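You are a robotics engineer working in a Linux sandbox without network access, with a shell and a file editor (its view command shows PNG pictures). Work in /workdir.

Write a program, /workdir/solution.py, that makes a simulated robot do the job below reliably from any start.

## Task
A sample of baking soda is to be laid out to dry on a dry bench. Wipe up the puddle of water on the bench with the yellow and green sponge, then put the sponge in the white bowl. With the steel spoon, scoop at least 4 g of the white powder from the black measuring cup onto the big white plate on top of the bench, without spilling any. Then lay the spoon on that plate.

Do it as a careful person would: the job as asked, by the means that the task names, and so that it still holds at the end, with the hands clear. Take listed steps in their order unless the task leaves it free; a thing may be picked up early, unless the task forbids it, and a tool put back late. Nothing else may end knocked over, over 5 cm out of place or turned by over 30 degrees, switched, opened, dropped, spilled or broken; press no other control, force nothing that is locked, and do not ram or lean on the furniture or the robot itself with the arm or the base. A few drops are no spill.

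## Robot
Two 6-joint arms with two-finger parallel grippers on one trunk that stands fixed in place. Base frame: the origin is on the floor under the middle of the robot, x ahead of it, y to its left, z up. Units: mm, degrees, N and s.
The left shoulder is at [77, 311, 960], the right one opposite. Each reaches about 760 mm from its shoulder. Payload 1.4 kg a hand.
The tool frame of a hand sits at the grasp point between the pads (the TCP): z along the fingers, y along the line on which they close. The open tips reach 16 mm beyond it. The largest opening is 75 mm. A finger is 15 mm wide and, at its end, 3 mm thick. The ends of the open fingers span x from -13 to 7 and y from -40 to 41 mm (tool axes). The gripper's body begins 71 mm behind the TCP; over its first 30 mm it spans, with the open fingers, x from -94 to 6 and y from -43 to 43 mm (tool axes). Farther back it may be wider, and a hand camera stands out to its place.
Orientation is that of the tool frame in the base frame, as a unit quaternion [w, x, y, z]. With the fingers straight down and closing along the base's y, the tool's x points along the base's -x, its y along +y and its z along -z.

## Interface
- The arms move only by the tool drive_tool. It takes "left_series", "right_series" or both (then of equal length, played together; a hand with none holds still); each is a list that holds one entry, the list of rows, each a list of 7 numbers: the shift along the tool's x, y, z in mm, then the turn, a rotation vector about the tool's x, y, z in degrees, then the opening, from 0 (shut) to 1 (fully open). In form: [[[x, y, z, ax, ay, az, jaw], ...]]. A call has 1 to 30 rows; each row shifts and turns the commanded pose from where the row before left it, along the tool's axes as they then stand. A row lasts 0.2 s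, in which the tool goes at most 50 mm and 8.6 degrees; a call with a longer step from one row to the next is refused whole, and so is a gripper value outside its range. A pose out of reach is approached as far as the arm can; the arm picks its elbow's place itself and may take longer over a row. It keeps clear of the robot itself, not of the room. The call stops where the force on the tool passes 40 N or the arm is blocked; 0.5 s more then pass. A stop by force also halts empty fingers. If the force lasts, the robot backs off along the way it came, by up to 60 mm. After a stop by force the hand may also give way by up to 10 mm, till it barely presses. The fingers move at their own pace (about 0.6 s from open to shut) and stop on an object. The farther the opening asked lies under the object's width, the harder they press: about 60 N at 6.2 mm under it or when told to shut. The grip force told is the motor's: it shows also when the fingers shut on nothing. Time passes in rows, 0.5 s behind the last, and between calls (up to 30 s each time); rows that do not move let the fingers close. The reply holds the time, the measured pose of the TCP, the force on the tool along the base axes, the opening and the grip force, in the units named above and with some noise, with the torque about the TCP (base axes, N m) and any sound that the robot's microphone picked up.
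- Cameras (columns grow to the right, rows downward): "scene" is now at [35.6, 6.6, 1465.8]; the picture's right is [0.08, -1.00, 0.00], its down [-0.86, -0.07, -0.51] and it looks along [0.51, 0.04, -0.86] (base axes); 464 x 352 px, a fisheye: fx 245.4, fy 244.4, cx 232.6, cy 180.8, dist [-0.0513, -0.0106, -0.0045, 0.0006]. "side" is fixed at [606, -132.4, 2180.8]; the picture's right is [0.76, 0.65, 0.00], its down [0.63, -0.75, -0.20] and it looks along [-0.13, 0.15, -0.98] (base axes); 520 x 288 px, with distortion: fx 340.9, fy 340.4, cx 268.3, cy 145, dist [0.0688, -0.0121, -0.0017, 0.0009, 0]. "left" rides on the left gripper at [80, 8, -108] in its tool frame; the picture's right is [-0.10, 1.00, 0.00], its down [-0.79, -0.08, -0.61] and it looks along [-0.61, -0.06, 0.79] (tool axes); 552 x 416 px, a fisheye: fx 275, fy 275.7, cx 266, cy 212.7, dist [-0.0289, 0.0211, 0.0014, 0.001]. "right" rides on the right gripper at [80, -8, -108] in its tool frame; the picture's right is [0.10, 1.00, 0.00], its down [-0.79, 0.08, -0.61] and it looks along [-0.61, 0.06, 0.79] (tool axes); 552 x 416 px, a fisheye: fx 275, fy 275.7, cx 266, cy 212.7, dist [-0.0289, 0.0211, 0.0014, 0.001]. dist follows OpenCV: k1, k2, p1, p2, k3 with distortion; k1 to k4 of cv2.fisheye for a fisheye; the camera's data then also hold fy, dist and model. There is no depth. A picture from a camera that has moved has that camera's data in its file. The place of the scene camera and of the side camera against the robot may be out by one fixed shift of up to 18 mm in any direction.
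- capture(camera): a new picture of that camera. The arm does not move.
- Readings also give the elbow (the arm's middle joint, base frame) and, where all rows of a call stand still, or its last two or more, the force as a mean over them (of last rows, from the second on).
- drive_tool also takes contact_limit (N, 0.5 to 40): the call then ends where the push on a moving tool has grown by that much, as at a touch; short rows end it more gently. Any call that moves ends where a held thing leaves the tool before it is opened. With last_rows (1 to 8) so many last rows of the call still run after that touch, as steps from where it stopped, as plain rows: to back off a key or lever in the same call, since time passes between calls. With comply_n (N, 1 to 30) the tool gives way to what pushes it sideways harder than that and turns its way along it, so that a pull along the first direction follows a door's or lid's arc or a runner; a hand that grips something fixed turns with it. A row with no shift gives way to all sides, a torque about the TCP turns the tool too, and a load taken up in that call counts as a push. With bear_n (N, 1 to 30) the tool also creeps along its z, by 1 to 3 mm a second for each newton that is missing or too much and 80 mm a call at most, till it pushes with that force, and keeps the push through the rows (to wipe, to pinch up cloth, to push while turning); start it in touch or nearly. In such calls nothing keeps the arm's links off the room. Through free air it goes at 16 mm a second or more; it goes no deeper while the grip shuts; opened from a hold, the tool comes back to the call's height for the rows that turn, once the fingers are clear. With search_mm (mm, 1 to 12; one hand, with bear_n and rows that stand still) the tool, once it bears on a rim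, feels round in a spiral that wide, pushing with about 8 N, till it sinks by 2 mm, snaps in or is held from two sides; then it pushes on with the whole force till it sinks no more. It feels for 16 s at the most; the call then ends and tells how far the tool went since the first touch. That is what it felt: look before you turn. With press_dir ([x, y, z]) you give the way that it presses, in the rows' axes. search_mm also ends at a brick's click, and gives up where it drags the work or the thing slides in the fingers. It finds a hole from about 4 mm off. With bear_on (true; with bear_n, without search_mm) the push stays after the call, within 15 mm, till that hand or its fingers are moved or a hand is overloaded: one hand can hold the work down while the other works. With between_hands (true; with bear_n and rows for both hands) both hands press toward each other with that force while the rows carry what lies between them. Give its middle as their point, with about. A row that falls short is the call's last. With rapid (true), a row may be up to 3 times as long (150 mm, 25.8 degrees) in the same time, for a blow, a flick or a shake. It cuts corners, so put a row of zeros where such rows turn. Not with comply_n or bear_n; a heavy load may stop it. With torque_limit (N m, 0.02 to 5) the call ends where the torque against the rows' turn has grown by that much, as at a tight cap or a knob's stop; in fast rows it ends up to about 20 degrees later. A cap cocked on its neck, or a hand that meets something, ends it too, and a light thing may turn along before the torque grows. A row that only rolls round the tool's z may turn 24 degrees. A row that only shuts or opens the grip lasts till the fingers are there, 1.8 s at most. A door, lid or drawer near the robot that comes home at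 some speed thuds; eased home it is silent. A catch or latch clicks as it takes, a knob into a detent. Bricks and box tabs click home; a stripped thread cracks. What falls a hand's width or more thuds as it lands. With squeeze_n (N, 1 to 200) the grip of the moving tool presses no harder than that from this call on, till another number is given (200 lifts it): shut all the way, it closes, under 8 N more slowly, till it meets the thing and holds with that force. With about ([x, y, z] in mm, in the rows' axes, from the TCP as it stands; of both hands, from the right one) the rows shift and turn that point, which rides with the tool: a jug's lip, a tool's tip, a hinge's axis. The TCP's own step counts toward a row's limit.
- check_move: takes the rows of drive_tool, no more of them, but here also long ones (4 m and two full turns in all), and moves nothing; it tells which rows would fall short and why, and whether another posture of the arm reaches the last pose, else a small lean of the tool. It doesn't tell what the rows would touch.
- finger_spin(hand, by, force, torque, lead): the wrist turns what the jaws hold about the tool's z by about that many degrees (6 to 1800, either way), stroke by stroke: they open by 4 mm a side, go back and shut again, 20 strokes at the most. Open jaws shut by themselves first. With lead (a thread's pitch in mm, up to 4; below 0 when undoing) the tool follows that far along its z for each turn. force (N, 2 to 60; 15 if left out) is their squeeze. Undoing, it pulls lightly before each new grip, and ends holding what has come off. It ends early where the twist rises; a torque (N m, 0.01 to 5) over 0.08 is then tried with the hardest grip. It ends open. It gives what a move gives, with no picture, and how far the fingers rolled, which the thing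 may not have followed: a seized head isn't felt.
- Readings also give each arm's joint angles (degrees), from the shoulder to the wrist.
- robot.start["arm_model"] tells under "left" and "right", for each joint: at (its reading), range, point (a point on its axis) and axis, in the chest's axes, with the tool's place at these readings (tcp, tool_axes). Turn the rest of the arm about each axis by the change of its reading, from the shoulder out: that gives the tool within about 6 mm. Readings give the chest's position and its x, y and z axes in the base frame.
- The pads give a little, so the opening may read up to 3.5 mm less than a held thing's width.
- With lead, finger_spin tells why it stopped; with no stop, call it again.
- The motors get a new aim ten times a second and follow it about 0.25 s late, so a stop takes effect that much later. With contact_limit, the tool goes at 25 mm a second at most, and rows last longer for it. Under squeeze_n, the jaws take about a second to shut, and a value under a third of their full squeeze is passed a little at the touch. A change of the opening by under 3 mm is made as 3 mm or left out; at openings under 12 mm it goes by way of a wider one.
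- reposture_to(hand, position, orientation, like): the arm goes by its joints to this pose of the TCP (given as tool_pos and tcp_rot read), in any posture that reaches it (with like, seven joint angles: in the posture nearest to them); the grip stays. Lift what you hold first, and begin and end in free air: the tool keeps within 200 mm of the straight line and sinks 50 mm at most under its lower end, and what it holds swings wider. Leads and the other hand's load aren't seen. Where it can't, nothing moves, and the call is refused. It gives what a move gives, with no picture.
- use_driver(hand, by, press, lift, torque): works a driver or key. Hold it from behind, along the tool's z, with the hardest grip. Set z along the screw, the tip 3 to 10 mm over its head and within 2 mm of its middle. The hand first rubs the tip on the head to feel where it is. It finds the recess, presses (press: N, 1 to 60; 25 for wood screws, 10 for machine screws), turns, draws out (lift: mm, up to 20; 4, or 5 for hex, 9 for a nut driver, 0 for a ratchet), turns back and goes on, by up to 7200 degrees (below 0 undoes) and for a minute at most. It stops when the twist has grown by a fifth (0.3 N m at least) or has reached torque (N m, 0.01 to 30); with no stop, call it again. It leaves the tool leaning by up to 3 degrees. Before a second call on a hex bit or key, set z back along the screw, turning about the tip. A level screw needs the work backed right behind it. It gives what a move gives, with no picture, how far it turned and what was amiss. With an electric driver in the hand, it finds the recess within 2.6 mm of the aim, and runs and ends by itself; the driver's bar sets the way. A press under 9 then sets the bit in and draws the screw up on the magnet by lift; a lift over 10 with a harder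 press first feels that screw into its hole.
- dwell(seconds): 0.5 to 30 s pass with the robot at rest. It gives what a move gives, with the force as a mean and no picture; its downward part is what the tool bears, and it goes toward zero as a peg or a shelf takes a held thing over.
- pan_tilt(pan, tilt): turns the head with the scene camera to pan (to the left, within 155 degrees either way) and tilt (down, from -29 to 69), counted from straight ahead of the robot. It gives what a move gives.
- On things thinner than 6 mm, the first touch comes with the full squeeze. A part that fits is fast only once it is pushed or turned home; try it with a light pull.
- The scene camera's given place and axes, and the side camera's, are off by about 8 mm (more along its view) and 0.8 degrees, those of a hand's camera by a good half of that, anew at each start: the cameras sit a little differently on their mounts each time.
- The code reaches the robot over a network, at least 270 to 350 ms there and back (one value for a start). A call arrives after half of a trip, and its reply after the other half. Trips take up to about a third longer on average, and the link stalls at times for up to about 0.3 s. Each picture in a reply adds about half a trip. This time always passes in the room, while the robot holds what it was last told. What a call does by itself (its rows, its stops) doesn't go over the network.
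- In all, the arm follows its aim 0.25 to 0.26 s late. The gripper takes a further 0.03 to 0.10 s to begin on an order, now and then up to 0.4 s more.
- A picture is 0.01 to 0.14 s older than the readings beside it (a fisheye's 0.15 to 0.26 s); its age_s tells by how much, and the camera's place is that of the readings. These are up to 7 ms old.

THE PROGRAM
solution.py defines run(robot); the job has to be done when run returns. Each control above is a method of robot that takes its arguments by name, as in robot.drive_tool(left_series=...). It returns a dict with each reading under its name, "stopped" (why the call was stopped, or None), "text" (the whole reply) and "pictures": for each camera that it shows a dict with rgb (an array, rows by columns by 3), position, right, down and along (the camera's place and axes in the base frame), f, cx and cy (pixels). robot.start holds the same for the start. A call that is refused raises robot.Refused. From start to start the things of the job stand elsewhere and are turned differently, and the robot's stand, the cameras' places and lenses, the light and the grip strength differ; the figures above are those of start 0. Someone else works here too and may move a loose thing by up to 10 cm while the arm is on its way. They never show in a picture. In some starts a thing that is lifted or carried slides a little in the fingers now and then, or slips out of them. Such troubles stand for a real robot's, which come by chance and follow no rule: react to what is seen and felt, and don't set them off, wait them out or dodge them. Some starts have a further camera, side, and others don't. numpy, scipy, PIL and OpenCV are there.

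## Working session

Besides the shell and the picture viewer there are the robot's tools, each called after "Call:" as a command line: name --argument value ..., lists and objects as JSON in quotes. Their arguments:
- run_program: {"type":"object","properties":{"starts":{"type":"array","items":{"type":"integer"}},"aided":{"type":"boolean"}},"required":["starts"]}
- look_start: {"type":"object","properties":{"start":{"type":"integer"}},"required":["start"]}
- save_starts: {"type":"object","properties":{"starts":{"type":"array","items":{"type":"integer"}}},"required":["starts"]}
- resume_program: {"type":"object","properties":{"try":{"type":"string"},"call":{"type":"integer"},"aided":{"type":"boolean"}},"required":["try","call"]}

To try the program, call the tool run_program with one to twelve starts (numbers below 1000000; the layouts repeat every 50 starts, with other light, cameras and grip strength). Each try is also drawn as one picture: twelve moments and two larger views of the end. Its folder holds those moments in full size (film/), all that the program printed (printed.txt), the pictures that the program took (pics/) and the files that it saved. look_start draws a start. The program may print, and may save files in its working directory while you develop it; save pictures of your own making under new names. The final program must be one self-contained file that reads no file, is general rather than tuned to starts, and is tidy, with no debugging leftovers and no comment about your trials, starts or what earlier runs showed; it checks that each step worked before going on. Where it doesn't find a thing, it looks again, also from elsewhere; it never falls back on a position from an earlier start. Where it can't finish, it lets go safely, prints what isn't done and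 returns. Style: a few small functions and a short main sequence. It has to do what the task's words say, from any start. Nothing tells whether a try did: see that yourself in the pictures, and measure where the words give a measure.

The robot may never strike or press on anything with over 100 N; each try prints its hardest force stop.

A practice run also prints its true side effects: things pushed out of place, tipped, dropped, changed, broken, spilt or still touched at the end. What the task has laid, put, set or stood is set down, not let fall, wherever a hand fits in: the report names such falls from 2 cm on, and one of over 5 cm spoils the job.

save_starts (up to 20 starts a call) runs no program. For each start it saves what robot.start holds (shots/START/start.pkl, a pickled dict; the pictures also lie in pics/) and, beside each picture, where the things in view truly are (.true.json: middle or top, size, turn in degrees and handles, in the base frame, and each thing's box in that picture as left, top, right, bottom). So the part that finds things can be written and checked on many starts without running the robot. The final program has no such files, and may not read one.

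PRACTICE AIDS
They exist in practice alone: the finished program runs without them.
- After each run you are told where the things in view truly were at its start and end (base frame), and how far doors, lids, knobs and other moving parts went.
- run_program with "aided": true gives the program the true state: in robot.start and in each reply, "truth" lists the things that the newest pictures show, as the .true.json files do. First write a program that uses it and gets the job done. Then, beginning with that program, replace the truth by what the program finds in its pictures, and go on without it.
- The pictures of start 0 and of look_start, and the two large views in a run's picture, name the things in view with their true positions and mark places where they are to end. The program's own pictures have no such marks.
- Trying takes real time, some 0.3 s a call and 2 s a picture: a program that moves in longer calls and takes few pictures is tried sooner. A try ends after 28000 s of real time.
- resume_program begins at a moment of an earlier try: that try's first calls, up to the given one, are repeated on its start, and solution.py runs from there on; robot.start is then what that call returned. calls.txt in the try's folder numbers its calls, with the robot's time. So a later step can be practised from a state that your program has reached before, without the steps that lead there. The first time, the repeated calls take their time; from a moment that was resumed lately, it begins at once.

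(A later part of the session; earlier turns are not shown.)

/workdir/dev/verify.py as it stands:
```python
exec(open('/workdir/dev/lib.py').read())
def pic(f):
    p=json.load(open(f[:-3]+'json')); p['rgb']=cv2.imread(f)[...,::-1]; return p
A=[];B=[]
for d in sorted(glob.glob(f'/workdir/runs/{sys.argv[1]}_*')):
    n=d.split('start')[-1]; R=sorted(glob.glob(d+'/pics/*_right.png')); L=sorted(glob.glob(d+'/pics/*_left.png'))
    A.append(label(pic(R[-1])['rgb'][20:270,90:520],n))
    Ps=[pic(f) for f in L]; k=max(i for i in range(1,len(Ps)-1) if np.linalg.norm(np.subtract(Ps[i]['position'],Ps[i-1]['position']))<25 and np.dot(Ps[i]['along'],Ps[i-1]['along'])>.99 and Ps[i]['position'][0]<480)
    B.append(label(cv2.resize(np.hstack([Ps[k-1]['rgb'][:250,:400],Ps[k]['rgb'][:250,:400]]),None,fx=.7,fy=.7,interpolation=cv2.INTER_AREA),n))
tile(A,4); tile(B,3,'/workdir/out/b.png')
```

View /workdir/runs/063_start3031/film.png

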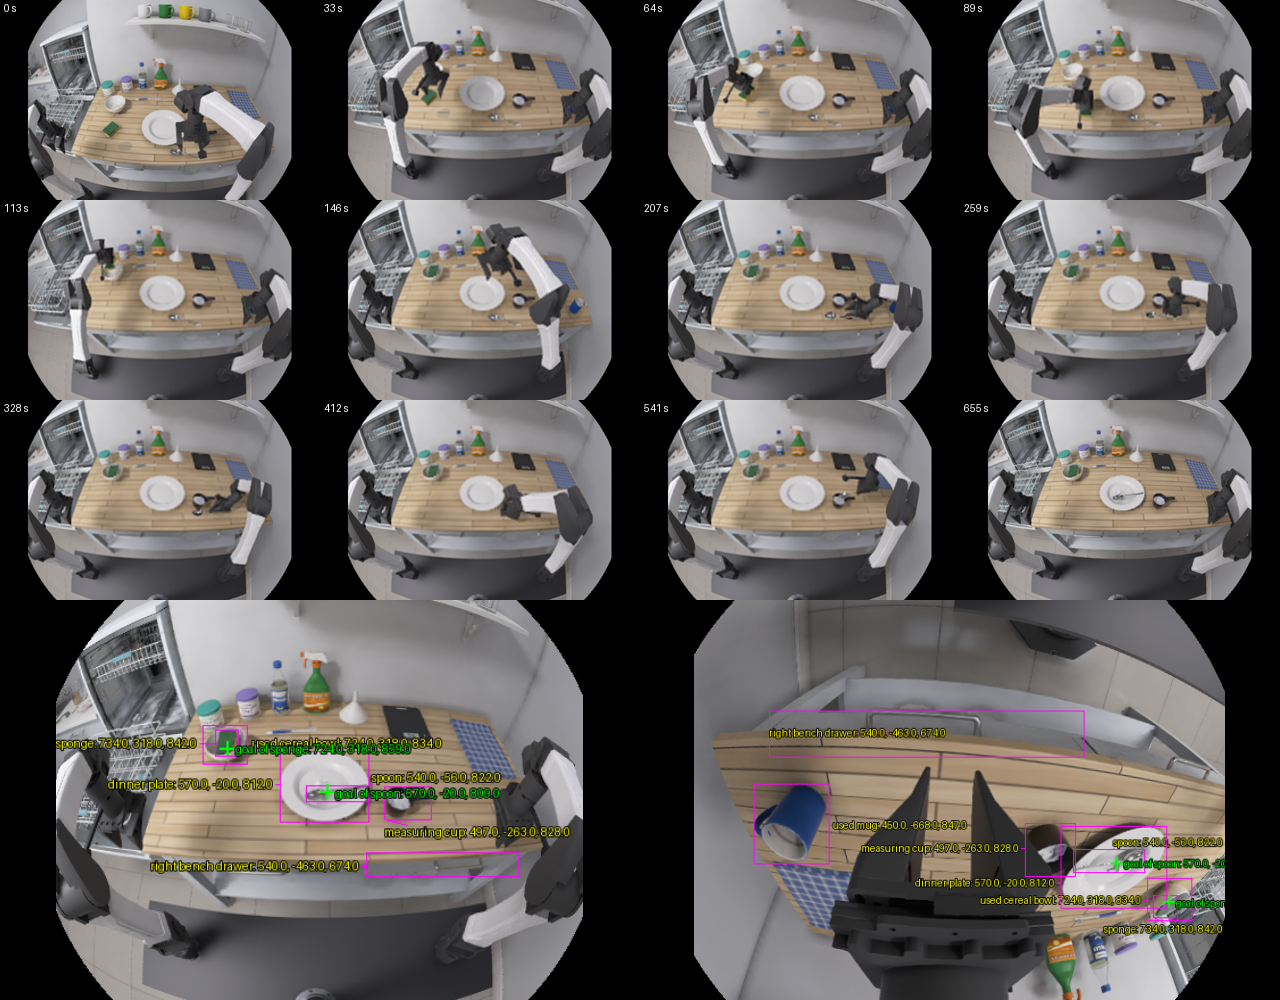

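Call:
run_program --starts '[4001,4005,4009,4014,4018,4022,4027,4031,4035,4040,4044,4048]'

```text
start 4001: the program ran to its end; ended at 324 s after 125 calls; force stops 0; side effects: none; picture: runs/064_start4001/film.png
truly, at the start (base frame, mm): sponge middle [437.0, 258.0, 816.0]; used cereal bowl middle [620.0, 230.0, 834.0], turned -90.0 degrees; spoon middle [297.0, -143.0, 809.0], turned 93.0 degrees; measuring cup middle [429.0, -215.0, 828.0], turned -141.0 degrees; dinner plate middle [470.0, 30.0, 812.0], turned -90.0 degrees; cutlery basket middle [396.0, 846.0, 833.0], turned 0.0 degrees
truly, at the end (base frame, mm): sponge middle [625.0, 228.0, 841.0]; used cereal bowl middle [620.0, 230.0, 834.0], turned -90.0 degrees; spoon middle [443.0, -20.0, 823.0], turned 123.0 degrees; measuring cup middle [429.0, -215.0, 828.0], turned -141.0 degrees; dinner plate middle [470.0, 30.0, 812.0], turned -90.0 degrees; used mug middle [350.0, -618.0, 847.0], turned -90.0 degrees; right bench drawer middle [440.0, -413.0, 674.0], slid to 0.0 (shut 0.0, open 420.0); left bench drawer middle [441.0, 232.0, 674.0], slid to 0.0 (shut 0.0, open 420.0)
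truly, parts that move: left bench drawer slides from 0 (shut) to 420 (open) mm: 0 at the start, 0 to 0 on the way, 0 at the end; right bench drawer slides from 0 (shut) to 420 (open) mm: 0 at the start, 0 to 0 on the way, 0 at the end; spray bottle trigger turns from 0 (shut) to 20 (open) degrees: -0 at the start, -0 to -0 on the way, -0 at the end; kitchen scale tare button slides from 0 (shut) to 2 (open) mm: -0 at the start, -0 to -0 on the way, -0 at the end
About 12 g of powder are on the plate.
The job is done.

start 4005: the program ran to its end; ended at 322 s after 122 calls; force stops 0; side effects: none; picture: runs/064_start4005/film.png
truly, at the start (base frame, mm): sponge middle [552.0, 188.0, 816.0]; used cereal bowl middle [716.0, 229.0, 834.0], turned -102.0 degrees; spoon middle [370.0, -75.0, 809.0], turned -85.0 degrees; measuring cup middle [488.0, -218.0, 828.0], turned 2.0 degrees; dinner plate middle [570.0, -20.0, 812.0], turned -90.0 degrees; cutlery basket middle [496.0, 796.0, 833.0], turned 0.0 degrees
truly, at the end (base frame, mm): sponge middle [725.0, 227.0, 843.0]; used cereal bowl middle [716.0, 229.0, 834.0], turned -102.0 degrees; spoon middle [530.0, -51.0, 822.0], turned 93.0 degrees; measuring cup middle [488.0, -218.0, 828.0], turned 2.0 degrees; dinner plate middle [570.0, -20.0, 812.0], turned -90.0 degrees; used mug middle [450.0, -668.0, 847.0], turned -90.0 degrees; right bench drawer middle [540.0, -463.0, 674.0], slid to 0.0 (shut 0.0, open 420.0)
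truly, parts that move: right bench drawer slides from 0 (shut) to 420 (open) mm: 0 at the start, 0 to 0 on the way, 0 at the end; left bench drawer slides from 0 (shut) to 420 (open) mm: 0 at the start, 0 to 0 on the way, 0 at the end; spray bottle trigger turns from 0 (shut) to 20 (open) degrees: -0 at the start, -0 to -0 on the way, -0 at the end; kitchen scale tare button slides from 0 (shut) to 2 (open) mm: -0 at the start, -0 to -0 on the way, -0 at the end
About 14 g of powder are on the plate.
The job is done.

start 4009: the program ran to its end; ended at 338 s after 125 calls; force stops 0; side effects: none; picture: runs/064_start4009/film.png
truly, at the start (base frame, mm): sponge middle [546.0, 172.0, 816.0]; used cereal bowl middle [720.0, 130.0, 834.0], turned -90.0 degrees; spoon middle [372.0, -78.0, 809.0], turned -100.0 degrees; measuring cup middle [490.0, -305.0, 828.0], turned -87.0 degrees; dinner plate middle [570.0, -70.0, 812.0], turned -90.0 degrees; cutlery basket middle [496.0, 746.0, 833.0], turned 0.0 degrees
truly, at the end (base frame, mm): sponge middle [727.0, 126.0, 842.0]; used cereal bowl middle [720.0, 130.0, 834.0], turned -90.0 degrees; spoon middle [529.0, -103.0, 822.0], turned 98.0 degrees; measuring cup middle [490.0, -305.0, 828.0], turned -87.0 degrees; dinner plate middle [570.0, -70.0, 812.0], turned -90.0 degrees; used mug middle [450.0, -718.0, 847.0], turned -90.0 degrees; right bench drawer middle [540.0, -513.0, 674.0], slid to 0.0 (shut 0.0, open 420.0)
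truly, parts that move: right bench drawer slides from 0 (shut) to 420 (open) mm: 0 at the start, 0 to 0 on the way, 0 at the end; left bench drawer slides from 0 (shut) to 420 (open) mm: 0 at the start, 0 to 0 on the way, 0 at the end; spray bottle trigger turns from 0 (shut) to 20 (open) degrees: -0 at the start, -0 to -0 on the way, -0 at the end; kitchen scale tare button slides from 0 (shut) to 2 (open) mm: -0 at the start, -0 to -0 on the way, -0 at the end
About 15 g of powder are on the plate.
The job is done.

start 4014: the program ran to its end; ended at 323 s after 123 calls; force stops 0; side effects: none; picture: runs/064_start4014/film.png
truly, at the start (base frame, mm): sponge middle [491.0, 254.0, 816.0]; used cereal bowl middle [670.0, 130.0, 834.0], turned -90.0 degrees; spoon middle [330.0, -150.0, 809.0], turned -90.0 degrees; measuring cup middle [500.0, -333.0, 828.0], turned -148.0 degrees; dinner plate middle [520.0, -70.0, 812.0], turned -90.0 degrees; cutlery basket middle [446.0, 746.0, 833.0], turned 0.0 degrees; left bench drawer middle [490.0, 132.0, 674.0], slid to 0.0 (shut 0.0, open 420.0)
truly, at the end (base frame, mm): sponge middle [672.0, 127.0, 841.0]; used cereal bowl middle [670.0, 130.0, 834.0], turned -90.0 degrees; spoon middle [489.0, -114.0, 823.0], turned 107.0 degrees; measuring cup middle [500.0, -333.0, 828.0], turned -148.0 degrees; dinner plate middle [520.0, -70.0, 812.0], turned -90.0 degrees; used mug middle [400.0, -718.0, 847.0], turned -90.0 degrees; right bench drawer middle [490.0, -513.0, 674.0], slid to 0.0 (shut 0.0, open 420.0); cutlery basket middle [446.0, 746.0, 833.0], turned 0.0 degrees
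truly, parts that move: left bench drawer slides from 0 (shut) to 420 (open) mm: 0 at the start, 0 to 0 on the way, 0 at the end; right bench drawer slides from 0 (shut) to 420 (open) mm: 0 at the start, 0 to 0 on the way, 0 at the end; spray bottle trigger turns from 0 (shut) to 20 (open) degrees: -0 at the start, -0 to -0 on the way, -0 at the end; kitchen scale tare button slides from 0 (shut) to 2 (open) mm: -0 at the start, -0 to -0 on the way, -0 at the end
About 12 g of powder are on the plate.
The job is done.

start 4018: the program ran to its end; ended at 324 s after 122 calls; force stops 0; side effects: none; picture: runs/064_start4018/film.png
truly, at the start (base frame, mm): sponge middle [505.0, 310.0, 816.0]; used cereal bowl middle [670.0, 180.0, 834.0], turned -90.0 degrees; spoon middle [324.0, -89.0, 809.0], turned -72.0 degrees; measuring cup middle [497.0, -263.0, 828.0], turned -124.0 degrees; dinner plate middle [520.0, -20.0, 812.0], turned -90.0 degrees; cutlery basket middle [446.0, 796.0, 833.0], turned 0.0 degrees
truly, at the end (base frame, mm): sponge middle [675.0, 177.0, 841.0]; used cereal bowl middle [670.0, 180.0, 834.0], turned -90.0 degrees; spoon middle [488.0, -57.0, 822.0], turned 105.0 degrees; measuring cup middle [497.0, -263.0, 828.0], turned -124.0 degrees; dinner plate middle [520.0, -20.0, 812.0], turned -90.0 degrees; used mug middle [400.0, -668.0, 847.0], turned -90.0 degrees; right bench drawer middle [490.0, -463.0, 674.0], slid to 0.0 (shut 0.0, open 420.0)
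truly, parts that move: right bench drawer slides from 0 (shut) to 420 (open) mm: 0 at the start, 0 to 0 on the way, 0 at the end; left bench drawer slides from 0 (shut) to 420 (open) mm: 0 at the start, 0 to 0 on the way, 0 at the end; spray bottle trigger turns from 0 (shut) to 20 (open) degrees: -0 at the start, -0 to -0 on the way, -0 at the end; kitchen scale tare button slides from 0 (shut) to 2 (open) mm: -0 at the start, -0 to -0 on the way, -0 at the end
About 10 g of powder are on the plate.
The job is done.

start 4022: the program ran to its end; ended at 323 s after 123 calls; force stops 0; side effects: none; picture: runs/064_start4022/film.png
truly, at the start (base frame, mm): sponge middle [491.0, 258.0, 816.0]; used cereal bowl middle [635.0, 277.0, 834.0], turned 90.0 degrees; spoon middle [321.0, -80.0, 809.0], turned -73.0 degrees; measuring cup middle [516.0, -292.0, 828.0], turned -86.0 degrees; dinner plate middle [520.0, -20.0, 812.0], turned -90.0 degrees; cutlery basket middle [446.0, 796.0, 833.0], turned 0.0 degrees
truly, at the end (base frame, mm): sponge middle [638.0, 275.0, 841.0]; used cereal bowl middle [635.0, 277.0, 834.0], turned 90.0 degrees; spoon middle [487.0, -58.0, 822.0], turned 105.0 degrees; measuring cup middle [516.0, -292.0, 828.0], turned -86.0 degrees; dinner plate middle [520.0, -20.0, 812.0], turned -90.0 degrees; used mug middle [400.0, -668.0, 847.0], turned -90.0 degrees; right bench drawer middle [490.0, -463.0, 674.0], slid to 0.0 (shut 0.0, open 420.0)
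truly, parts that move: right bench drawer slides from 0 (shut) to 420 (open) mm: 0 at the start, 0 to 0 on the way, 0 at the end; left bench drawer slides from 0 (shut) to 420 (open) mm: 0 at the start, 0 to 0 on the way, 0 at the end; spray bottle trigger turns from 0 (shut) to 20 (open) degrees: -0 at the start, -0 to -0 on the way, -0 at the end; kitchen scale tare button slides from 0 (shut) to 2 (open) mm: -0 at the start, -0 to -0 on the way, -0 at the end
About 12 g of powder are on the plate.
The job is done.

start 4027: the program ran to its end; ended at 317 s after 123 calls; force stops 0; side effects: none; picture: runs/064_start4027/film.png
truly, at the start (base frame, mm): sponge middle [407.0, 328.0, 816.0]; used cereal bowl middle [581.0, 240.0, 834.0], turned 15.0 degrees; spoon middle [280.0, -122.0, 809.0], turned -75.0 degrees; measuring cup middle [498.0, -237.0, 828.0], turned 1.0 degrees; dinner plate middle [470.0, -20.0, 812.0], turned -90.0 degrees; left bench drawer middle [441.0, 182.0, 674.0], slid to 0.0 (shut 0.0, open 420.0)
truly, at the end (base frame, mm): sponge middle [582.0, 240.0, 841.0]; used cereal bowl middle [581.0, 240.0, 834.0], turned 15.0 degrees; spoon middle [449.0, -66.0, 822.0], turned 123.0 degrees; measuring cup middle [498.0, -237.0, 828.0], turned 1.0 degrees; dinner plate middle [470.0, -20.0, 812.0], turned -90.0 degrees; used mug middle [350.0, -668.0, 847.0], turned -90.0 degrees; right bench drawer middle [440.0, -463.0, 674.0], slid to 0.0 (shut 0.0, open 420.0)
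truly, parts that move: left bench drawer slides from 0 (shut) to 420 (open) mm: 0 at the start, 0 to 0 on the way, 0 at the end; right bench drawer slides from 0 (shut) to 420 (open) mm: 0 at the start, 0 to 0 on the way, 0 at the end; spray bottle trigger turns from 0 (shut) to 20 (open) degrees: -0 at the start, -0 to -0 on the way, -0 at the end; kitchen scale tare button slides from 0 (shut) to 2 (open) mm: -0 at the start, -0 to -0 on the way, -0 at the end
About 14 g of powder are on the plate.
The job is done.

start 4031: the program ran to its end; ended at 336 s after 124 calls; force stops 0; side effects: none; picture: runs/064_start4031/film.png
truly, at the start (base frame, mm): sponge middle [531.0, 307.0, 816.0]; used cereal bowl middle [724.0, 318.0, 834.0], turned 149.0 degrees; spoon middle [380.0, -144.0, 809.0], turned 75.0 degrees; measuring cup middle [496.0, -262.0, 828.0], turned -85.0 degrees; dinner plate middle [570.0, -20.0, 812.0], turned -90.0 degrees; cutlery basket middle [496.0, 796.0, 833.0], turned 0.0 degrees
truly, at the end (base frame, mm): sponge middle [734.0, 319.0, 843.0]; used cereal bowl middle [724.0, 318.0, 834.0], turned 149.0 degrees; spoon middle [529.0, -46.0, 822.0], turned 89.0 degrees; measuring cup middle [496.0, -262.0, 828.0], turned -85.0 degrees; dinner plate middle [570.0, -20.0, 812.0], turned -90.0 degrees; used mug middle [450.0, -668.0, 847.0], turned -90.0 degrees; right bench drawer middle [540.0, -463.0, 674.0], slid to 0.0 (shut 0.0, open 420.0)
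truly, parts that move: right bench drawer slides from 0 (shut) to 420 (open) mm: 0 at the start, 0 to 0 on the way, 0 at the end; left bench drawer slides from 0 (shut) to 420 (open) mm: 0 at the start, 0 to 0 on the way, 0 at the end; spray bottle trigger turns from 0 (shut) to 20 (open) degrees: -0 at the start, -0 to -0 on the way, -0 at the end; kitchen scale tare button slides from 0 (shut) to 2 (open) mm: -0 at the start, -0 to -0 on the way, -0 at the end
About 11 g of powder are on the plate.
The job is done.

start 4035: the program ran to its end; ended at 338 s after 129 calls; force stops 0; side effects: none; picture: runs/064_start4035/film.png
truly, at the start (base frame, mm): sponge middle [567.0, 415.0, 816.0]; used cereal bowl middle [686.0, 261.0, 834.0], turned 6.0 degrees; spoon middle [384.0, 35.0, 809.0], turned -93.0 degrees; measuring cup middle [549.0, -222.0, 828.0], turned -12.0 degrees; dinner plate middle [570.0, 30.0, 812.0], turned -90.0 degrees
truly, at the end (base frame, mm): sponge middle [692.0, 260.0, 841.0]; used cereal bowl middle [686.0, 261.0, 834.0], turned 6.0 degrees; spoon middle [548.0, -16.0, 823.0], turned 110.0 degrees; measuring cup middle [549.0, -222.0, 828.0], turned -12.0 degrees; dinner plate middle [570.0, 30.0, 812.0], turned -90.0 degrees; used mug middle [450.0, -618.0, 847.0], turned -90.0 degrees; right bench drawer middle [540.0, -413.0, 674.0], slid to 0.0 (shut 0.0, open 420.0)
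truly, parts that move: right bench drawer slides from 0 (shut) to 420 (open) mm: 0 at the start, 0 to 0 on the way, 0 at the end; left bench drawer slides from 0 (shut) to 420 (open) mm: 0 at the start, 0 to 0 on the way, 0 at the end; spray bottle trigger turns from 0 (shut) to 20 (open) degrees: -0 at the start, -0 to -0 on the way, -0 at the end; detergent flap release slides from 0 (shut) to 3 (open) mm: -0 at the start, -0 to -0 on the way, -0 at the end; kitchen scale tare button slides from 0 (shut) to 2 (open) mm: -0 at the start, -0 to -0 on the way, -0 at the end
About 15 g of powder are on the plate.
The job is done.

start 4040: the program ran to its end; ended at 342 s after 134 calls; force stops 0; side effects: none; picture: runs/064_start4040/film.png
truly, at the start (base frame, mm): sponge middle [544.0, 298.0, 816.0]; used cereal bowl middle [720.0, 180.0, 834.0], turned -90.0 degrees; spoon middle [394.0, -109.0, 809.0], turned -93.0 degrees; measuring cup middle [564.0, -244.0, 828.0], turned 32.0 degrees; dinner plate middle [570.0, -20.0, 812.0], turned -90.0 degrees; cutlery basket middle [496.0, 796.0, 833.0], turned 0.0 degrees
truly, at the end (base frame, mm): sponge middle [732.0, 181.0, 843.0]; used cereal bowl middle [720.0, 180.0, 834.0], turned -90.0 degrees; spoon middle [532.0, -52.0, 822.0], turned 97.0 degrees; measuring cup middle [564.0, -244.0, 828.0], turned 32.0 degrees; dinner plate middle [570.0, -20.0, 812.0], turned -90.0 degrees; used mug middle [450.0, -668.0, 847.0], turned -90.0 degrees; right bench drawer middle [540.0, -463.0, 674.0], slid to 0.0 (shut 0.0, open 420.0)
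truly, parts that move: right bench drawer slides from 0 (shut) to 420 (open) mm: 0 at the start, 0 to 0 on the way, 0 at the end; left bench drawer slides from 0 (shut) to 420 (open) mm: 0 at the start, 0 to 0 on the way, 0 at the end; spray bottle trigger turns from 0 (shut) to 20 (open) degrees: -0 at the start, -0 to -0 on the way, -0 at the end; kitchen scale tare button slides from 0 (shut) to 2 (open) mm: -0 at the start, -0 to -0 on the way, -0 at the end
About 9 g of powder are on the plate.
The job is done.

start 4044: the program ran to its end; ended at 392 s after 155 calls; force stops 0; side effects: none; picture: runs/064_start4044/film.png
truly, at the start (base frame, mm): sponge middle [451.0, 186.0, 816.0]; used cereal bowl middle [634.0, 320.0, 834.0], turned -11.0 degrees; spoon middle [262.0, -81.0, 809.0], turned -76.0 degrees; measuring cup middle [328.0, -270.0, 828.0], turned -173.0 degrees; dinner plate middle [470.0, -20.0, 812.0], turned -90.0 degrees; cutlery basket middle [396.0, 796.0, 833.0], turned 0.0 degrees; left bench drawer middle [441.0, 182.0, 674.0], slid to 0.0 (shut 0.0, open 420.0)
truly, at the end (base frame, mm): sponge middle [635.0, 320.0, 840.0]; used cereal bowl middle [634.0, 320.0, 834.0], turned -11.0 degrees; spoon middle [452.0, -66.0, 823.0], turned 122.0 degrees; measuring cup middle [328.0, -270.0, 828.0], turned -173.0 degrees; dinner plate middle [470.0, -20.0, 812.0], turned -90.0 degrees; used mug middle [350.0, -668.0, 847.0], turned -90.0 degrees; right bench drawer middle [440.0, -463.0, 674.0], slid to 0.0 (shut 0.0, open 420.0); cutlery basket middle [396.0, 796.0, 833.0], turned 0.0 degrees; left bench drawer middle [441.0, 182.0, 674.0], slid to 0.0 (shut 0.0, open 420.0)
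truly, parts that move: left bench drawer slides from 0 (shut) to 420 (open) mm: 0 at the start, 0 to 0 on the way, 0 at the end; right bench drawer slides from 0 (shut) to 420 (open) mm: 0 at the start, 0 to 0 on the way, 0 at the end; spray bottle trigger turns from 0 (shut) to 20 (open) degrees: -0 at the start, -0 to -0 on the way, -0 at the end; kitchen scale tare button slides from 0 (shut) to 2 (open) mm: -0 at the start, -0 to -0 on the way, -0 at the end
Trying again, as the spoon lay tipped to one side.
About 13 g of powder are on the plate.
The job is done.

start 4048: the program ran to its end; ended at 320 s after 122 calls; force stops 0; side effects: none; picture: runs/064_start4048/film.png
truly, at the start (base frame, mm): sponge middle [500.0, 364.0, 816.0]; used cereal bowl middle [670.0, 180.0, 834.0], turned -90.0 degrees; spoon middle [330.0, -100.0, 809.0], turned -90.0 degrees; measuring cup middle [468.0, -281.0, 828.0], turned -17.0 degrees; dinner plate middle [520.0, -20.0, 812.0], turned -90.0 degrees; left bench drawer middle [491.0, 182.0, 674.0], slid to 0.0 (shut 0.0, open 420.0)
truly, at the end (base frame, mm): sponge middle [675.0, 179.0, 841.0]; used cereal bowl middle [670.0, 180.0, 834.0], turned -90.0 degrees; spoon middle [491.0, -59.0, 822.0], turned 112.0 degrees; measuring cup middle [468.0, -281.0, 828.0], turned -17.0 degrees; dinner plate middle [520.0, -20.0, 812.0], turned -90.0 degrees; used mug middle [400.0, -668.0, 847.0], turned -90.0 degrees; right bench drawer middle [490.0, -463.0, 674.0], slid to 0.0 (shut 0.0, open 420.0)
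truly, parts that move: left bench drawer slides from 0 (shut) to 420 (open) mm: 0 at the start, 0 to 0 on the way, 0 at the end; right bench drawer slides from 0 (shut) to 420 (open) mm: 0 at the start, 0 to 0 on the way, 0 at the end; spray bottle trigger turns from 0 (shut) to 20 (open) degrees: -0 at the start, -0 to -0 on the way, -0 at the end; detergent flap release slides from 0 (shut) to 3 (open) mm: -0 at the start, -0 to -0 on the way, -0 at the end; kitchen scale tare button slides from 0 (shut) to 2 (open) mm: -0 at the start, -0 to -0 on the way, -0 at the end
About 9 g of powder are on the plate.
The job is done.
```

```bash
cd /workdir && python3 dev/verify.py 064
```

```text
(no output)
```

View /workdir/out/a.png

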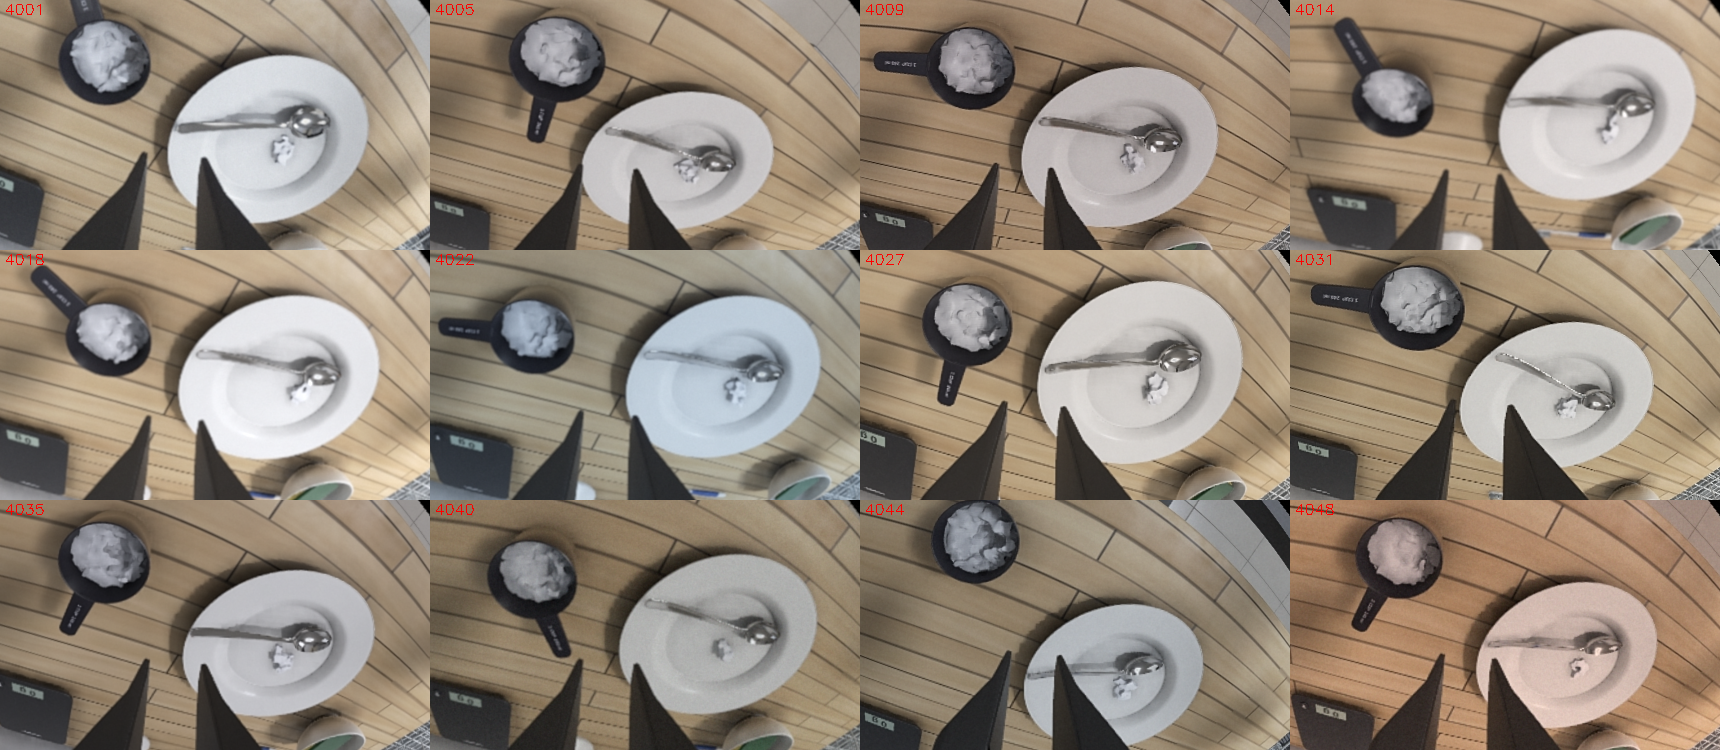

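View /workdir/out/b.png

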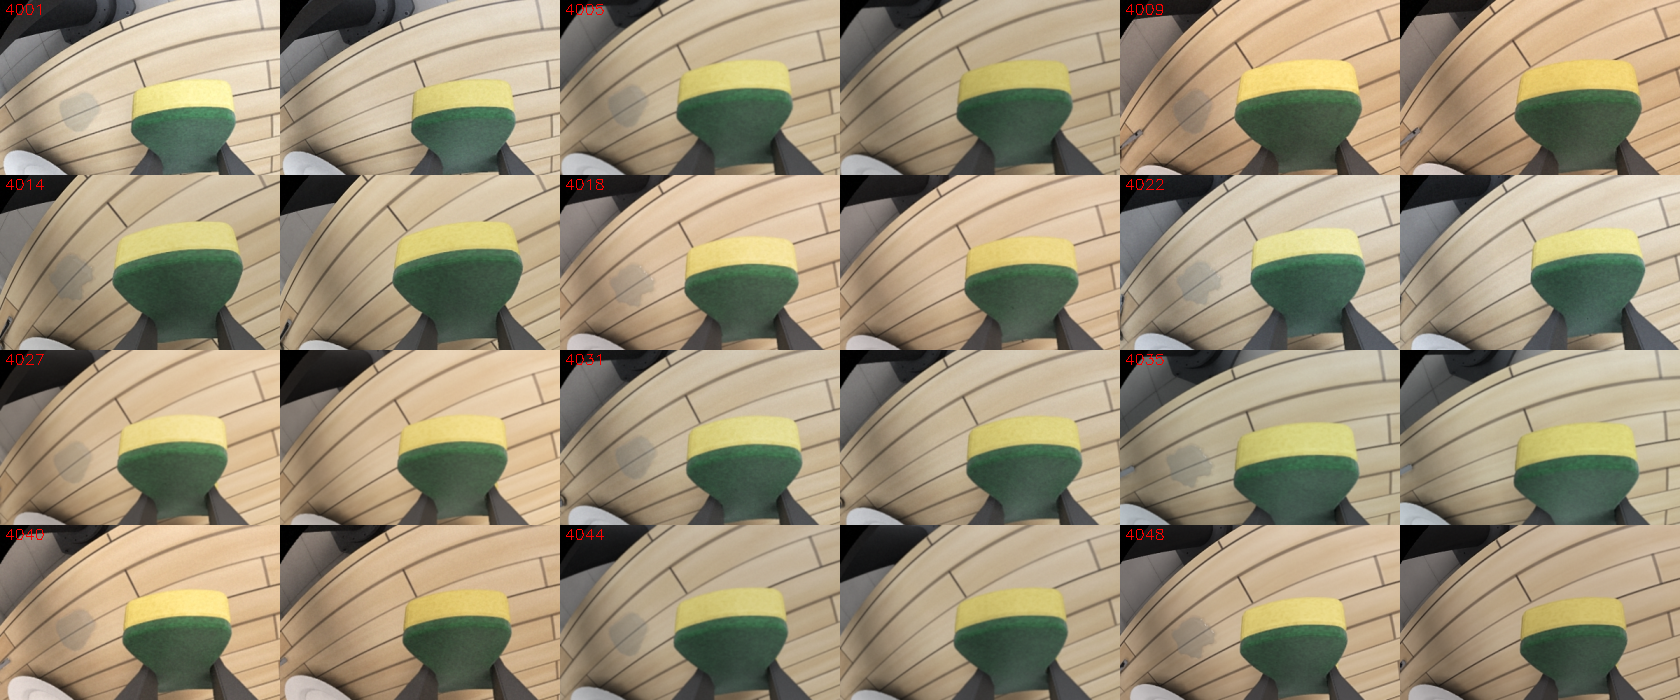

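Call:
run_program --starts '[5102,5106,5110,5113,5117,5121,5125,5129,5133,5138,5142,5147]'

```text
start 5102: the program ran to its end; ended at 319 s after 122 calls; force stops 0; side effects: none; picture: runs/065_start5102/film.png
truly, at the start (base frame, mm): sponge middle [453.0, 173.0, 816.0]; used cereal bowl middle [620.0, 180.0, 834.0], turned -90.0 degrees; spoon middle [270.0, -126.0, 809.0], turned 84.0 degrees; measuring cup middle [475.0, -252.0, 828.0], turned -101.0 degrees; dinner plate middle [470.0, -20.0, 812.0], turned -90.0 degrees; cutlery basket middle [396.0, 796.0, 833.0], turned 0.0 degrees; left bench drawer middle [440.0, 182.0, 674.0], slid to 0.0 (shut 0.0, open 420.0)
truly, at the end (base frame, mm): sponge middle [621.0, 179.0, 841.0]; used cereal bowl middle [620.0, 180.0, 834.0], turned -90.0 degrees; spoon middle [450.0, -65.0, 822.0], turned 120.0 degrees; measuring cup middle [475.0, -252.0, 828.0], turned -100.0 degrees; dinner plate middle [470.0, -20.0, 812.0], turned -90.0 degrees; used mug middle [350.0, -668.0, 847.0], turned -90.0 degrees; right bench drawer middle [440.0, -463.0, 674.0], slid to 0.0 (shut 0.0, open 420.0); cutlery basket middle [396.0, 796.0, 833.0], turned 0.0 degrees
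truly, parts that move: left bench drawer slides from 0 (shut) to 420 (open) mm: 0 at the start, 0 to 0 on the way, 0 at the end; right bench drawer slides from 0 (shut) to 420 (open) mm: 0 at the start, 0 to 0 on the way, 0 at the end; spray bottle trigger turns from 0 (shut) to 20 (open) degrees: -0 at the start, -0 to -0 on the way, -0 at the end; kitchen scale tare button slides from 0 (shut) to 2 (open) mm: -0 at the start, -0 to -0 on the way, -0 at the end
About 11 g of powder are on the plate.
The job is done.

start 5106: the program ran to its end; ended at 337 s after 123 calls; force stops 0; side effects: none; picture: runs/065_start5106/film.png
truly, at the start (base frame, mm): sponge middle [498.0, 353.0, 816.0]; used cereal bowl middle [676.0, 263.0, 834.0], turned -180.0 degrees; spoon middle [334.0, -87.0, 809.0], turned -103.0 degrees; measuring cup middle [506.0, -224.0, 828.0], turned -54.0 degrees; dinner plate middle [520.0, 30.0, 812.0], turned -90.0 degrees
truly, at the end (base frame, mm): sponge middle [683.0, 262.0, 842.0]; used cereal bowl middle [676.0, 263.0, 834.0], turned -180.0 degrees; spoon middle [484.0, -5.0, 822.0], turned 101.0 degrees; measuring cup middle [506.0, -224.0, 828.0], turned -54.0 degrees; dinner plate middle [520.0, 30.0, 812.0], turned -90.0 degrees; used mug middle [400.0, -618.0, 847.0], turned -90.0 degrees; right bench drawer middle [490.0, -413.0, 674.0], slid to 0.0 (shut 0.0, open 420.0)
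truly, parts that move: right bench drawer slides from 0 (shut) to 420 (open) mm: 0 at the start, 0 to 0 on the way, 0 at the end; left bench drawer slides from 0 (shut) to 420 (open) mm: 0 at the start, 0 to 0 on the way, 0 at the end; spray bottle trigger turns from 0 (shut) to 20 (open) degrees: -0 at the start, -0 to -0 on the way, -0 at the end; kitchen scale tare button slides from 0 (shut) to 2 (open) mm: -0 at the start, -0 to -0 on the way, -0 at the end
About 13 g of powder are on the plate.
The job is done.

start 5110: the program ran to its end; ended at 318 s after 121 calls; force stops 0; side effects: none; picture: runs/065_start5110/film.png
truly, at the start (base frame, mm): sponge middle [502.0, 241.0, 816.0]; used cereal bowl middle [702.0, 290.0, 834.0], turned -84.0 degrees; spoon middle [313.0, -153.0, 809.0], turned 98.0 degrees; measuring cup middle [495.0, -278.0, 828.0], turned -83.0 degrees; dinner plate middle [520.0, -20.0, 812.0], turned -90.0 degrees; cutlery basket middle [446.0, 796.0, 833.0], turned 0.0 degrees
truly, at the end (base frame, mm): sponge middle [708.0, 288.0, 842.0]; used cereal bowl middle [702.0, 290.0, 834.0], turned -84.0 degrees; spoon middle [488.0, -56.0, 822.0], turned 104.0 degrees; measuring cup middle [495.0, -278.0, 828.0], turned -83.0 degrees; dinner plate middle [520.0, -20.0, 812.0], turned -90.0 degrees; used mug middle [400.0, -668.0, 847.0], turned -90.0 degrees; right bench drawer middle [490.0, -463.0, 674.0], slid to 0.0 (shut 0.0, open 420.0)
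truly, parts that move: right bench drawer slides from 0 (shut) to 420 (open) mm: 0 at the start, 0 to 0 on the way, 0 at the end; left bench drawer slides from 0 (shut) to 420 (open) mm: 0 at the start, 0 to 0 on the way, 0 at the end; spray bottle trigger turns from 0 (shut) to 20 (open) degrees: -0 at the start, -0 to -0 on the way, -0 at the end; kitchen scale tare button slides from 0 (shut) to 2 (open) mm: -0 at the start, -0 to -0 on the way, -0 at the end
About 12 g of powder are on the plate.
The job is done.

start 5113: the program ran to its end; ended at 346 s after 126 calls; force stops 0; side effects: none; picture: runs/065_start5113/film.png
truly, at the start (base frame, mm): sponge middle [532.0, 288.0, 816.0]; used cereal bowl middle [698.0, 275.0, 834.0], turned -10.0 degrees; spoon middle [377.0, -31.0, 809.0], turned -85.0 degrees; measuring cup middle [593.0, -188.0, 828.0], turned 22.0 degrees; dinner plate middle [570.0, 30.0, 812.0], turned -90.0 degrees
truly, at the end (base frame, mm): sponge middle [707.0, 272.0, 843.0]; used cereal bowl middle [698.0, 275.0, 834.0], turned -10.0 degrees; spoon middle [537.0, -6.0, 823.0], turned 98.0 degrees; measuring cup middle [593.0, -188.0, 828.0], turned 22.0 degrees; dinner plate middle [570.0, 30.0, 812.0], turned -90.0 degrees; used mug middle [450.0, -618.0, 847.0], turned -90.0 degrees
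truly, parts that move: left bench drawer slides from 0 (shut) to 420 (open) mm: 0 at the start, 0 to 0 on the way, 0 at the end; spray bottle trigger turns from 0 (shut) to 20 (open) degrees: -0 at the start, -0 to -0 on the way, -0 at the end; right bench drawer slides from 0 (shut) to 420 (open) mm: 0 at the start, 0 to 0 on the way, 0 at the end; kitchen scale tare button slides from 0 (shut) to 2 (open) mm: -0 at the start, -0 to -0 on the way, -0 at the end
About 17 g of powder are on the plate.
The job is done.

start 5117: the program ran to its end; ended at 320 s after 123 calls; force stops 0; side effects: none; picture: runs/065_start5117/film.png
truly, at the start (base frame, mm): sponge middle [463.0, 288.0, 816.0]; used cereal bowl middle [628.0, 228.0, 834.0], turned 91.0 degrees; spoon middle [280.0, -100.0, 809.0], turned -90.0 degrees; measuring cup middle [430.0, -261.0, 828.0], turned -110.0 degrees; dinner plate middle [470.0, -20.0, 812.0], turned -90.0 degrees; cutlery basket middle [396.0, 796.0, 833.0], turned 0.0 degrees; left bench drawer middle [441.0, 182.0, 674.0], slid to 0.0 (shut 0.0, open 420.0)
truly, at the end (base frame, mm): sponge middle [630.0, 227.0, 841.0]; used cereal bowl middle [628.0, 228.0, 834.0], turned 91.0 degrees; spoon middle [455.0, -69.0, 823.0], turned 122.0 degrees; measuring cup middle [430.0, -261.0, 828.0], turned -110.0 degrees; dinner plate middle [470.0, -20.0, 812.0], turned -90.0 degrees; used mug middle [350.0, -668.0, 847.0], turned -90.0 degrees; right bench drawer middle [440.0, -463.0, 674.0], slid to 0.0 (shut 0.0, open 420.0); cutlery basket middle [396.0, 796.0, 833.0], turned 0.0 degrees
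truly, parts that move: left bench drawer slides from 0 (shut) to 420 (open) mm: 0 at the start, 0 to 0 on the way, 0 at the end; right bench drawer slides from 0 (shut) to 420 (open) mm: 0 at the start, 0 to 0 on the way, 0 at the end; spray bottle trigger turns from 0 (shut) to 20 (open) degrees: -0 at the start, -0 to -0 on the way, -0 at the end; kitchen scale tare button slides from 0 (shut) to 2 (open) mm: -0 at the start, -0 to -0 on the way, -0 at the end
About 11 g of powder are on the plate.
The job is done.

start 5121: the program ran to its end; ended at 314 s after 121 calls; force stops 0; side effects: none; picture: runs/065_start5121/film.png
truly, at the start (base frame, mm): sponge middle [446.0, 301.0, 816.0]; used cereal bowl middle [607.0, 236.0, 834.0], turned -83.0 degrees; spoon middle [270.0, -150.0, 809.0], turned 102.0 degrees; measuring cup middle [469.0, -282.0, 828.0], turned -88.0 degrees; dinner plate middle [470.0, -20.0, 812.0], turned -90.0 degrees; cutlery basket middle [396.0, 796.0, 833.0], turned 0.0 degrees
truly, at the end (base frame, mm): sponge middle [610.0, 234.0, 841.0]; used cereal bowl middle [607.0, 236.0, 834.0], turned -83.0 degrees; spoon middle [452.0, -66.0, 823.0], turned 121.0 degrees; measuring cup middle [469.0, -282.0, 828.0], turned -88.0 degrees; dinner plate middle [470.0, -20.0, 812.0], turned -90.0 degrees; used mug middle [350.0, -668.0, 847.0], turned -90.0 degrees; right bench drawer middle [440.0, -463.0, 674.0], slid to 0.0 (shut 0.0, open 420.0); left bench drawer middle [441.0, 182.0, 674.0], slid to 0.0 (shut 0.0, open 420.0)
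truly, parts that move: right bench drawer slides from 0 (shut) to 420 (open) mm: 0 at the start, 0 to 0 on the way, 0 at the end; left bench drawer slides from 0 (shut) to 420 (open) mm: 0 at the start, 0 to 0 on the way, 0 at the end; spray bottle trigger turns from 0 (shut) to 20 (open) degrees: -0 at the start, -0 to -0 on the way, -0 at the end; kitchen scale tare button slides from 0 (shut) to 2 (open) mm: -0 at the start, -0 to -0 on the way, -0 at the end
About 11 g of powder are on the plate.
The job is done.

start 5125: the program ran to its end; ended at 356 s after 135 calls; force stops 0; side effects: none; picture: runs/065_start5125/film.png
truly, at the start (base frame, mm): sponge middle [502.0, 282.0, 816.0]; used cereal bowl middle [670.0, 230.0, 834.0], turned -90.0 degrees; spoon middle [333.0, -149.0, 809.0], turned -82.0 degrees; measuring cup middle [477.0, -214.0, 828.0], turned -169.0 degrees; dinner plate middle [520.0, 30.0, 812.0], turned -90.0 degrees
truly, at the end (base frame, mm): sponge middle [675.0, 229.0, 841.0]; used cereal bowl middle [670.0, 230.0, 834.0], turned -90.0 degrees; spoon middle [482.0, -8.0, 823.0], turned 102.0 degrees; measuring cup middle [477.0, -214.0, 828.0], turned -169.0 degrees; dinner plate middle [520.0, 30.0, 812.0], turned -90.0 degrees; used mug middle [400.0, -618.0, 847.0], turned -90.0 degrees; right bench drawer middle [490.0, -413.0, 674.0], slid to 0.0 (shut 0.0, open 420.0); left bench drawer middle [491.0, 232.0, 674.0], slid to 0.0 (shut 0.0, open 420.0)
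truly, parts that move: right bench drawer slides from 0 (shut) to 420 (open) mm: 0 at the start, 0 to 0 on the way, 0 at the end; left bench drawer slides from 0 (shut) to 420 (open) mm: 0 at the start, 0 to 0 on the way, 0 at the end; spray bottle trigger turns from 0 (shut) to 20 (open) degrees: -0 at the start, -0 to -0 on the way, -0 at the end; kitchen scale tare button slides from 0 (shut) to 2 (open) mm: -0 at the start, -0 to -0 on the way, -0 at the end
About 12 g of powder are on the plate.
The job is done.

start 5129: the program ran to its end; ended at 336 s after 125 calls; force stops 0; side effects: none; picture: runs/065_start5129/film.png
truly, at the start (base frame, mm): sponge middle [551.0, 292.0, 816.0]; used cereal bowl middle [720.0, 230.0, 834.0], turned -90.0 degrees; spoon middle [378.0, -81.0, 809.0], turned -75.0 degrees; measuring cup middle [523.0, -241.0, 828.0], turned -97.0 degrees; dinner plate middle [570.0, 30.0, 812.0], turned -90.0 degrees
truly, at the end (base frame, mm): sponge middle [730.0, 228.0, 843.0]; used cereal bowl middle [720.0, 230.0, 834.0], turned -90.0 degrees; spoon middle [529.0, 0.0, 822.0], turned 93.0 degrees; measuring cup middle [523.0, -241.0, 828.0], turned -97.0 degrees; dinner plate middle [570.0, 30.0, 812.0], turned -90.0 degrees; used mug middle [450.0, -618.0, 847.0], turned -90.0 degrees; right bench drawer middle [540.0, -413.0, 674.0], slid to 0.0 (shut 0.0, open 420.0)
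truly, parts that move: right bench drawer slides from 0 (shut) to 420 (open) mm: 0 at the start, 0 to 0 on the way, 0 at the end; left bench drawer slides from 0 (shut) to 420 (open) mm: 0 at the start, 0 to 0 on the way, 0 at the end; spray bottle trigger turns from 0 (shut) to 20 (open) degrees: -0 at the start, -0 to -0 on the way, -0 at the end; kitchen scale tare button slides from 0 (shut) to 2 (open) mm: -0 at the start, -0 to -0 on the way, -0 at the end
About 13 g of powder are on the plate.
The job is done.

start 5133: the program ran to its end; ended at 327 s after 123 calls; force stops 0; side effects: none; picture: runs/065_start5133/film.png
truly, at the start (base frame, mm): sponge middle [504.0, 333.0, 816.0]; used cereal bowl middle [672.0, 303.0, 834.0], turned 85.0 degrees; spoon middle [318.0, 6.0, 809.0], turned -74.0 degrees; measuring cup middle [442.0, -165.0, 828.0], turned -3.0 degrees; dinner plate middle [520.0, 30.0, 812.0], turned -90.0 degrees
truly, at the end (base frame, mm): sponge middle [678.0, 300.0, 841.0]; used cereal bowl middle [672.0, 303.0, 834.0], turned 85.0 degrees; spoon middle [491.0, -11.0, 822.0], turned 107.0 degrees; measuring cup middle [442.0, -165.0, 828.0], turned -3.0 degrees; dinner plate middle [520.0, 30.0, 812.0], turned -90.0 degrees; used mug middle [400.0, -618.0, 847.0], turned -90.0 degrees; right bench drawer middle [490.0, -413.0, 674.0], slid to 0.0 (shut 0.0, open 420.0); left bench drawer middle [491.0, 232.0, 674.0], slid to 0.0 (shut 0.0, open 420.0)
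truly, parts that move: right bench drawer slides from 0 (shut) to 420 (open) mm: 0 at the start, 0 to 0 on the way, 0 at the end; left bench drawer slides from 0 (shut) to 420 (open) mm: 0 at the start, 0 to 0 on the way, 0 at the end; spray bottle trigger turns from 0 (shut) to 20 (open) degrees: -0 at the start, -0 to -0 on the way, -0 at the end; kitchen scale tare button slides from 0 (shut) to 2 (open) mm: -0 at the start, -0 to -0 on the way, -0 at the end
About 12 g of powder are on the plate.
The job is done.

start 5138: the program ran to its end; ended at 325 s after 122 calls; force stops 0; side effects: none; picture: runs/065_start5138/film.png
truly, at the start (base frame, mm): sponge middle [510.0, 263.0, 816.0]; used cereal bowl middle [670.0, 180.0, 834.0], turned -90.0 degrees; spoon middle [336.0, -87.0, 809.0], turned -99.0 degrees; measuring cup middle [442.0, -281.0, 828.0], turned -58.0 degrees; dinner plate middle [520.0, -20.0, 812.0], turned -90.0 degrees; cutlery basket middle [446.0, 796.0, 833.0], turned 0.0 degrees
truly, at the end (base frame, mm): sponge middle [676.0, 177.0, 841.0]; used cereal bowl middle [670.0, 180.0, 834.0], turned -90.0 degrees; spoon middle [487.0, -56.0, 822.0], turned 103.0 degrees; measuring cup middle [442.0, -281.0, 828.0], turned -58.0 degrees; dinner plate middle [520.0, -20.0, 812.0], turned -90.0 degrees; used mug middle [400.0, -668.0, 847.0], turned -90.0 degrees; right bench drawer middle [490.0, -463.0, 674.0], slid to 0.0 (shut 0.0, open 420.0)
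truly, parts that move: right bench drawer slides from 0 (shut) to 420 (open) mm: 0 at the start, 0 to 0 on the way, 0 at the end; left bench drawer slides from 0 (shut) to 420 (open) mm: 0 at the start, 0 to 0 on the way, 0 at the end; spray bottle trigger turns from 0 (shut) to 20 (open) degrees: -0 at the start, -0 to -0 on the way, -0 at the end; kitchen scale tare button slides from 0 (shut) to 2 (open) mm: -0 at the start, -0 to -0 on the way, -0 at the end
About 12 g of powder are on the plate.
The job is done.

start 5142: the program ran to its end; ended at 330 s after 123 calls; force stops 0; side effects: none; picture: runs/065_start5142/film.png
truly, at the start (base frame, mm): sponge middle [450.0, 203.0, 816.0]; used cereal bowl middle [624.0, 154.0, 834.0], turned -178.0 degrees; spoon middle [280.0, -150.0, 809.0], turned -90.0 degrees; measuring cup middle [381.0, -314.0, 828.0], turned -9.0 degrees; dinner plate middle [470.0, -70.0, 812.0], turned -90.0 degrees; cutlery basket middle [396.0, 746.0, 833.0], turned 0.0 degrees; left bench drawer middle [440.0, 132.0, 674.0], slid to 0.0 (shut 0.0, open 420.0)
truly, at the end (base frame, mm): sponge middle [626.0, 153.0, 841.0]; used cereal bowl middle [624.0, 154.0, 834.0], turned -178.0 degrees; spoon middle [445.0, -114.0, 822.0], turned 117.0 degrees; measuring cup middle [381.0, -314.0, 828.0], turned -9.0 degrees; dinner plate middle [470.0, -70.0, 812.0], turned -90.0 degrees; used mug middle [350.0, -718.0, 847.0], turned -90.0 degrees; right bench drawer middle [440.0, -513.0, 674.0], slid to 0.0 (shut 0.0, open 420.0); cutlery basket middle [396.0, 746.0, 833.0], turned 0.0 degrees
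truly, parts that move: left bench drawer slides from 0 (shut) to 420 (open) mm: 0 at the start, 0 to 0 on the way, 0 at the end; right bench drawer slides from 0 (shut) to 420 (open) mm: 0 at the start, 0 to 0 on the way, 0 at the end; spray bottle trigger turns from 0 (shut) to 20 (open) degrees: -0 at the start, -0 to -0 on the way, -0 at the end; kitchen scale tare button slides from 0 (shut) to 2 (open) mm: -0 at the start, -0 to -0 on the way, -0 at the end
About 12 g of powder are on the plate.
The job is done.

start 5147: the program ran to its end; ended at 312 s after 124 calls; force stops 0; side effects: none; picture: runs/065_start5147/film.png
truly, at the start (base frame, mm): sponge middle [436.0, 313.0, 816.0]; used cereal bowl middle [620.0, 180.0, 834.0], turned -90.0 degrees; spoon middle [286.0, -138.0, 809.0], turned 91.0 degrees; measuring cup middle [417.0, -258.0, 828.0], turned -53.0 degrees; dinner plate middle [470.0, -20.0, 812.0], turned -90.0 degrees; cutlery basket middle [396.0, 796.0, 833.0], turned 0.0 degrees; left bench drawer middle [441.0, 182.0, 674.0], slid to 0.0 (shut 0.0, open 420.0)
truly, at the end (base frame, mm): sponge middle [625.0, 178.0, 841.0]; used cereal bowl middle [620.0, 180.0, 834.0], turned -90.0 degrees; spoon middle [450.0, -64.0, 822.0], turned 121.0 degrees; measuring cup middle [417.0, -258.0, 828.0], turned -53.0 degrees; dinner plate middle [470.0, -20.0, 812.0], turned -90.0 degrees; used mug middle [350.0, -668.0, 847.0], turned -90.0 degrees; right bench drawer middle [440.0, -463.0, 674.0], slid to 0.0 (shut 0.0, open 420.0); cutlery basket middle [396.0, 796.0, 833.0], turned 0.0 degrees
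truly, parts that move: left bench drawer slides from 0 (shut) to 420 (open) mm: 0 at the start, 0 to 0 on the way, 0 at the end; right bench drawer slides from 0 (shut) to 420 (open) mm: 0 at the start, 0 to 0 on the way, 0 at the end; spray bottle trigger turns from 0 (shut) to 20 (open) degrees: -0 at the start, -0 to -0 on the way, -0 at the end; kitchen scale tare button slides from 0 (shut) to 2 (open) mm: -0 at the start, -0 to -0 on the way, -0 at the end
About 11 g of powder are on the plate.
The job is done.
```

```bash
cd /workdir && python3 dev/verify.py 065 && cmp solution.py dev/solution_064.py && grep -n "open(\|pickle\|json\|truth\|/workdir" solution.py; grep -n "#" solution.py | grep -i "start\|trial\|run\|earlier"; wc -l solution.py; grep -il "slip\|twist\|held up" runs/06[45]_*/printed.txt; grep -h "Trying" runs/06[45]_*/printed.txt
```

```text
1107 solution.py
Trying again, as the spoon lay tipped to one side.
```

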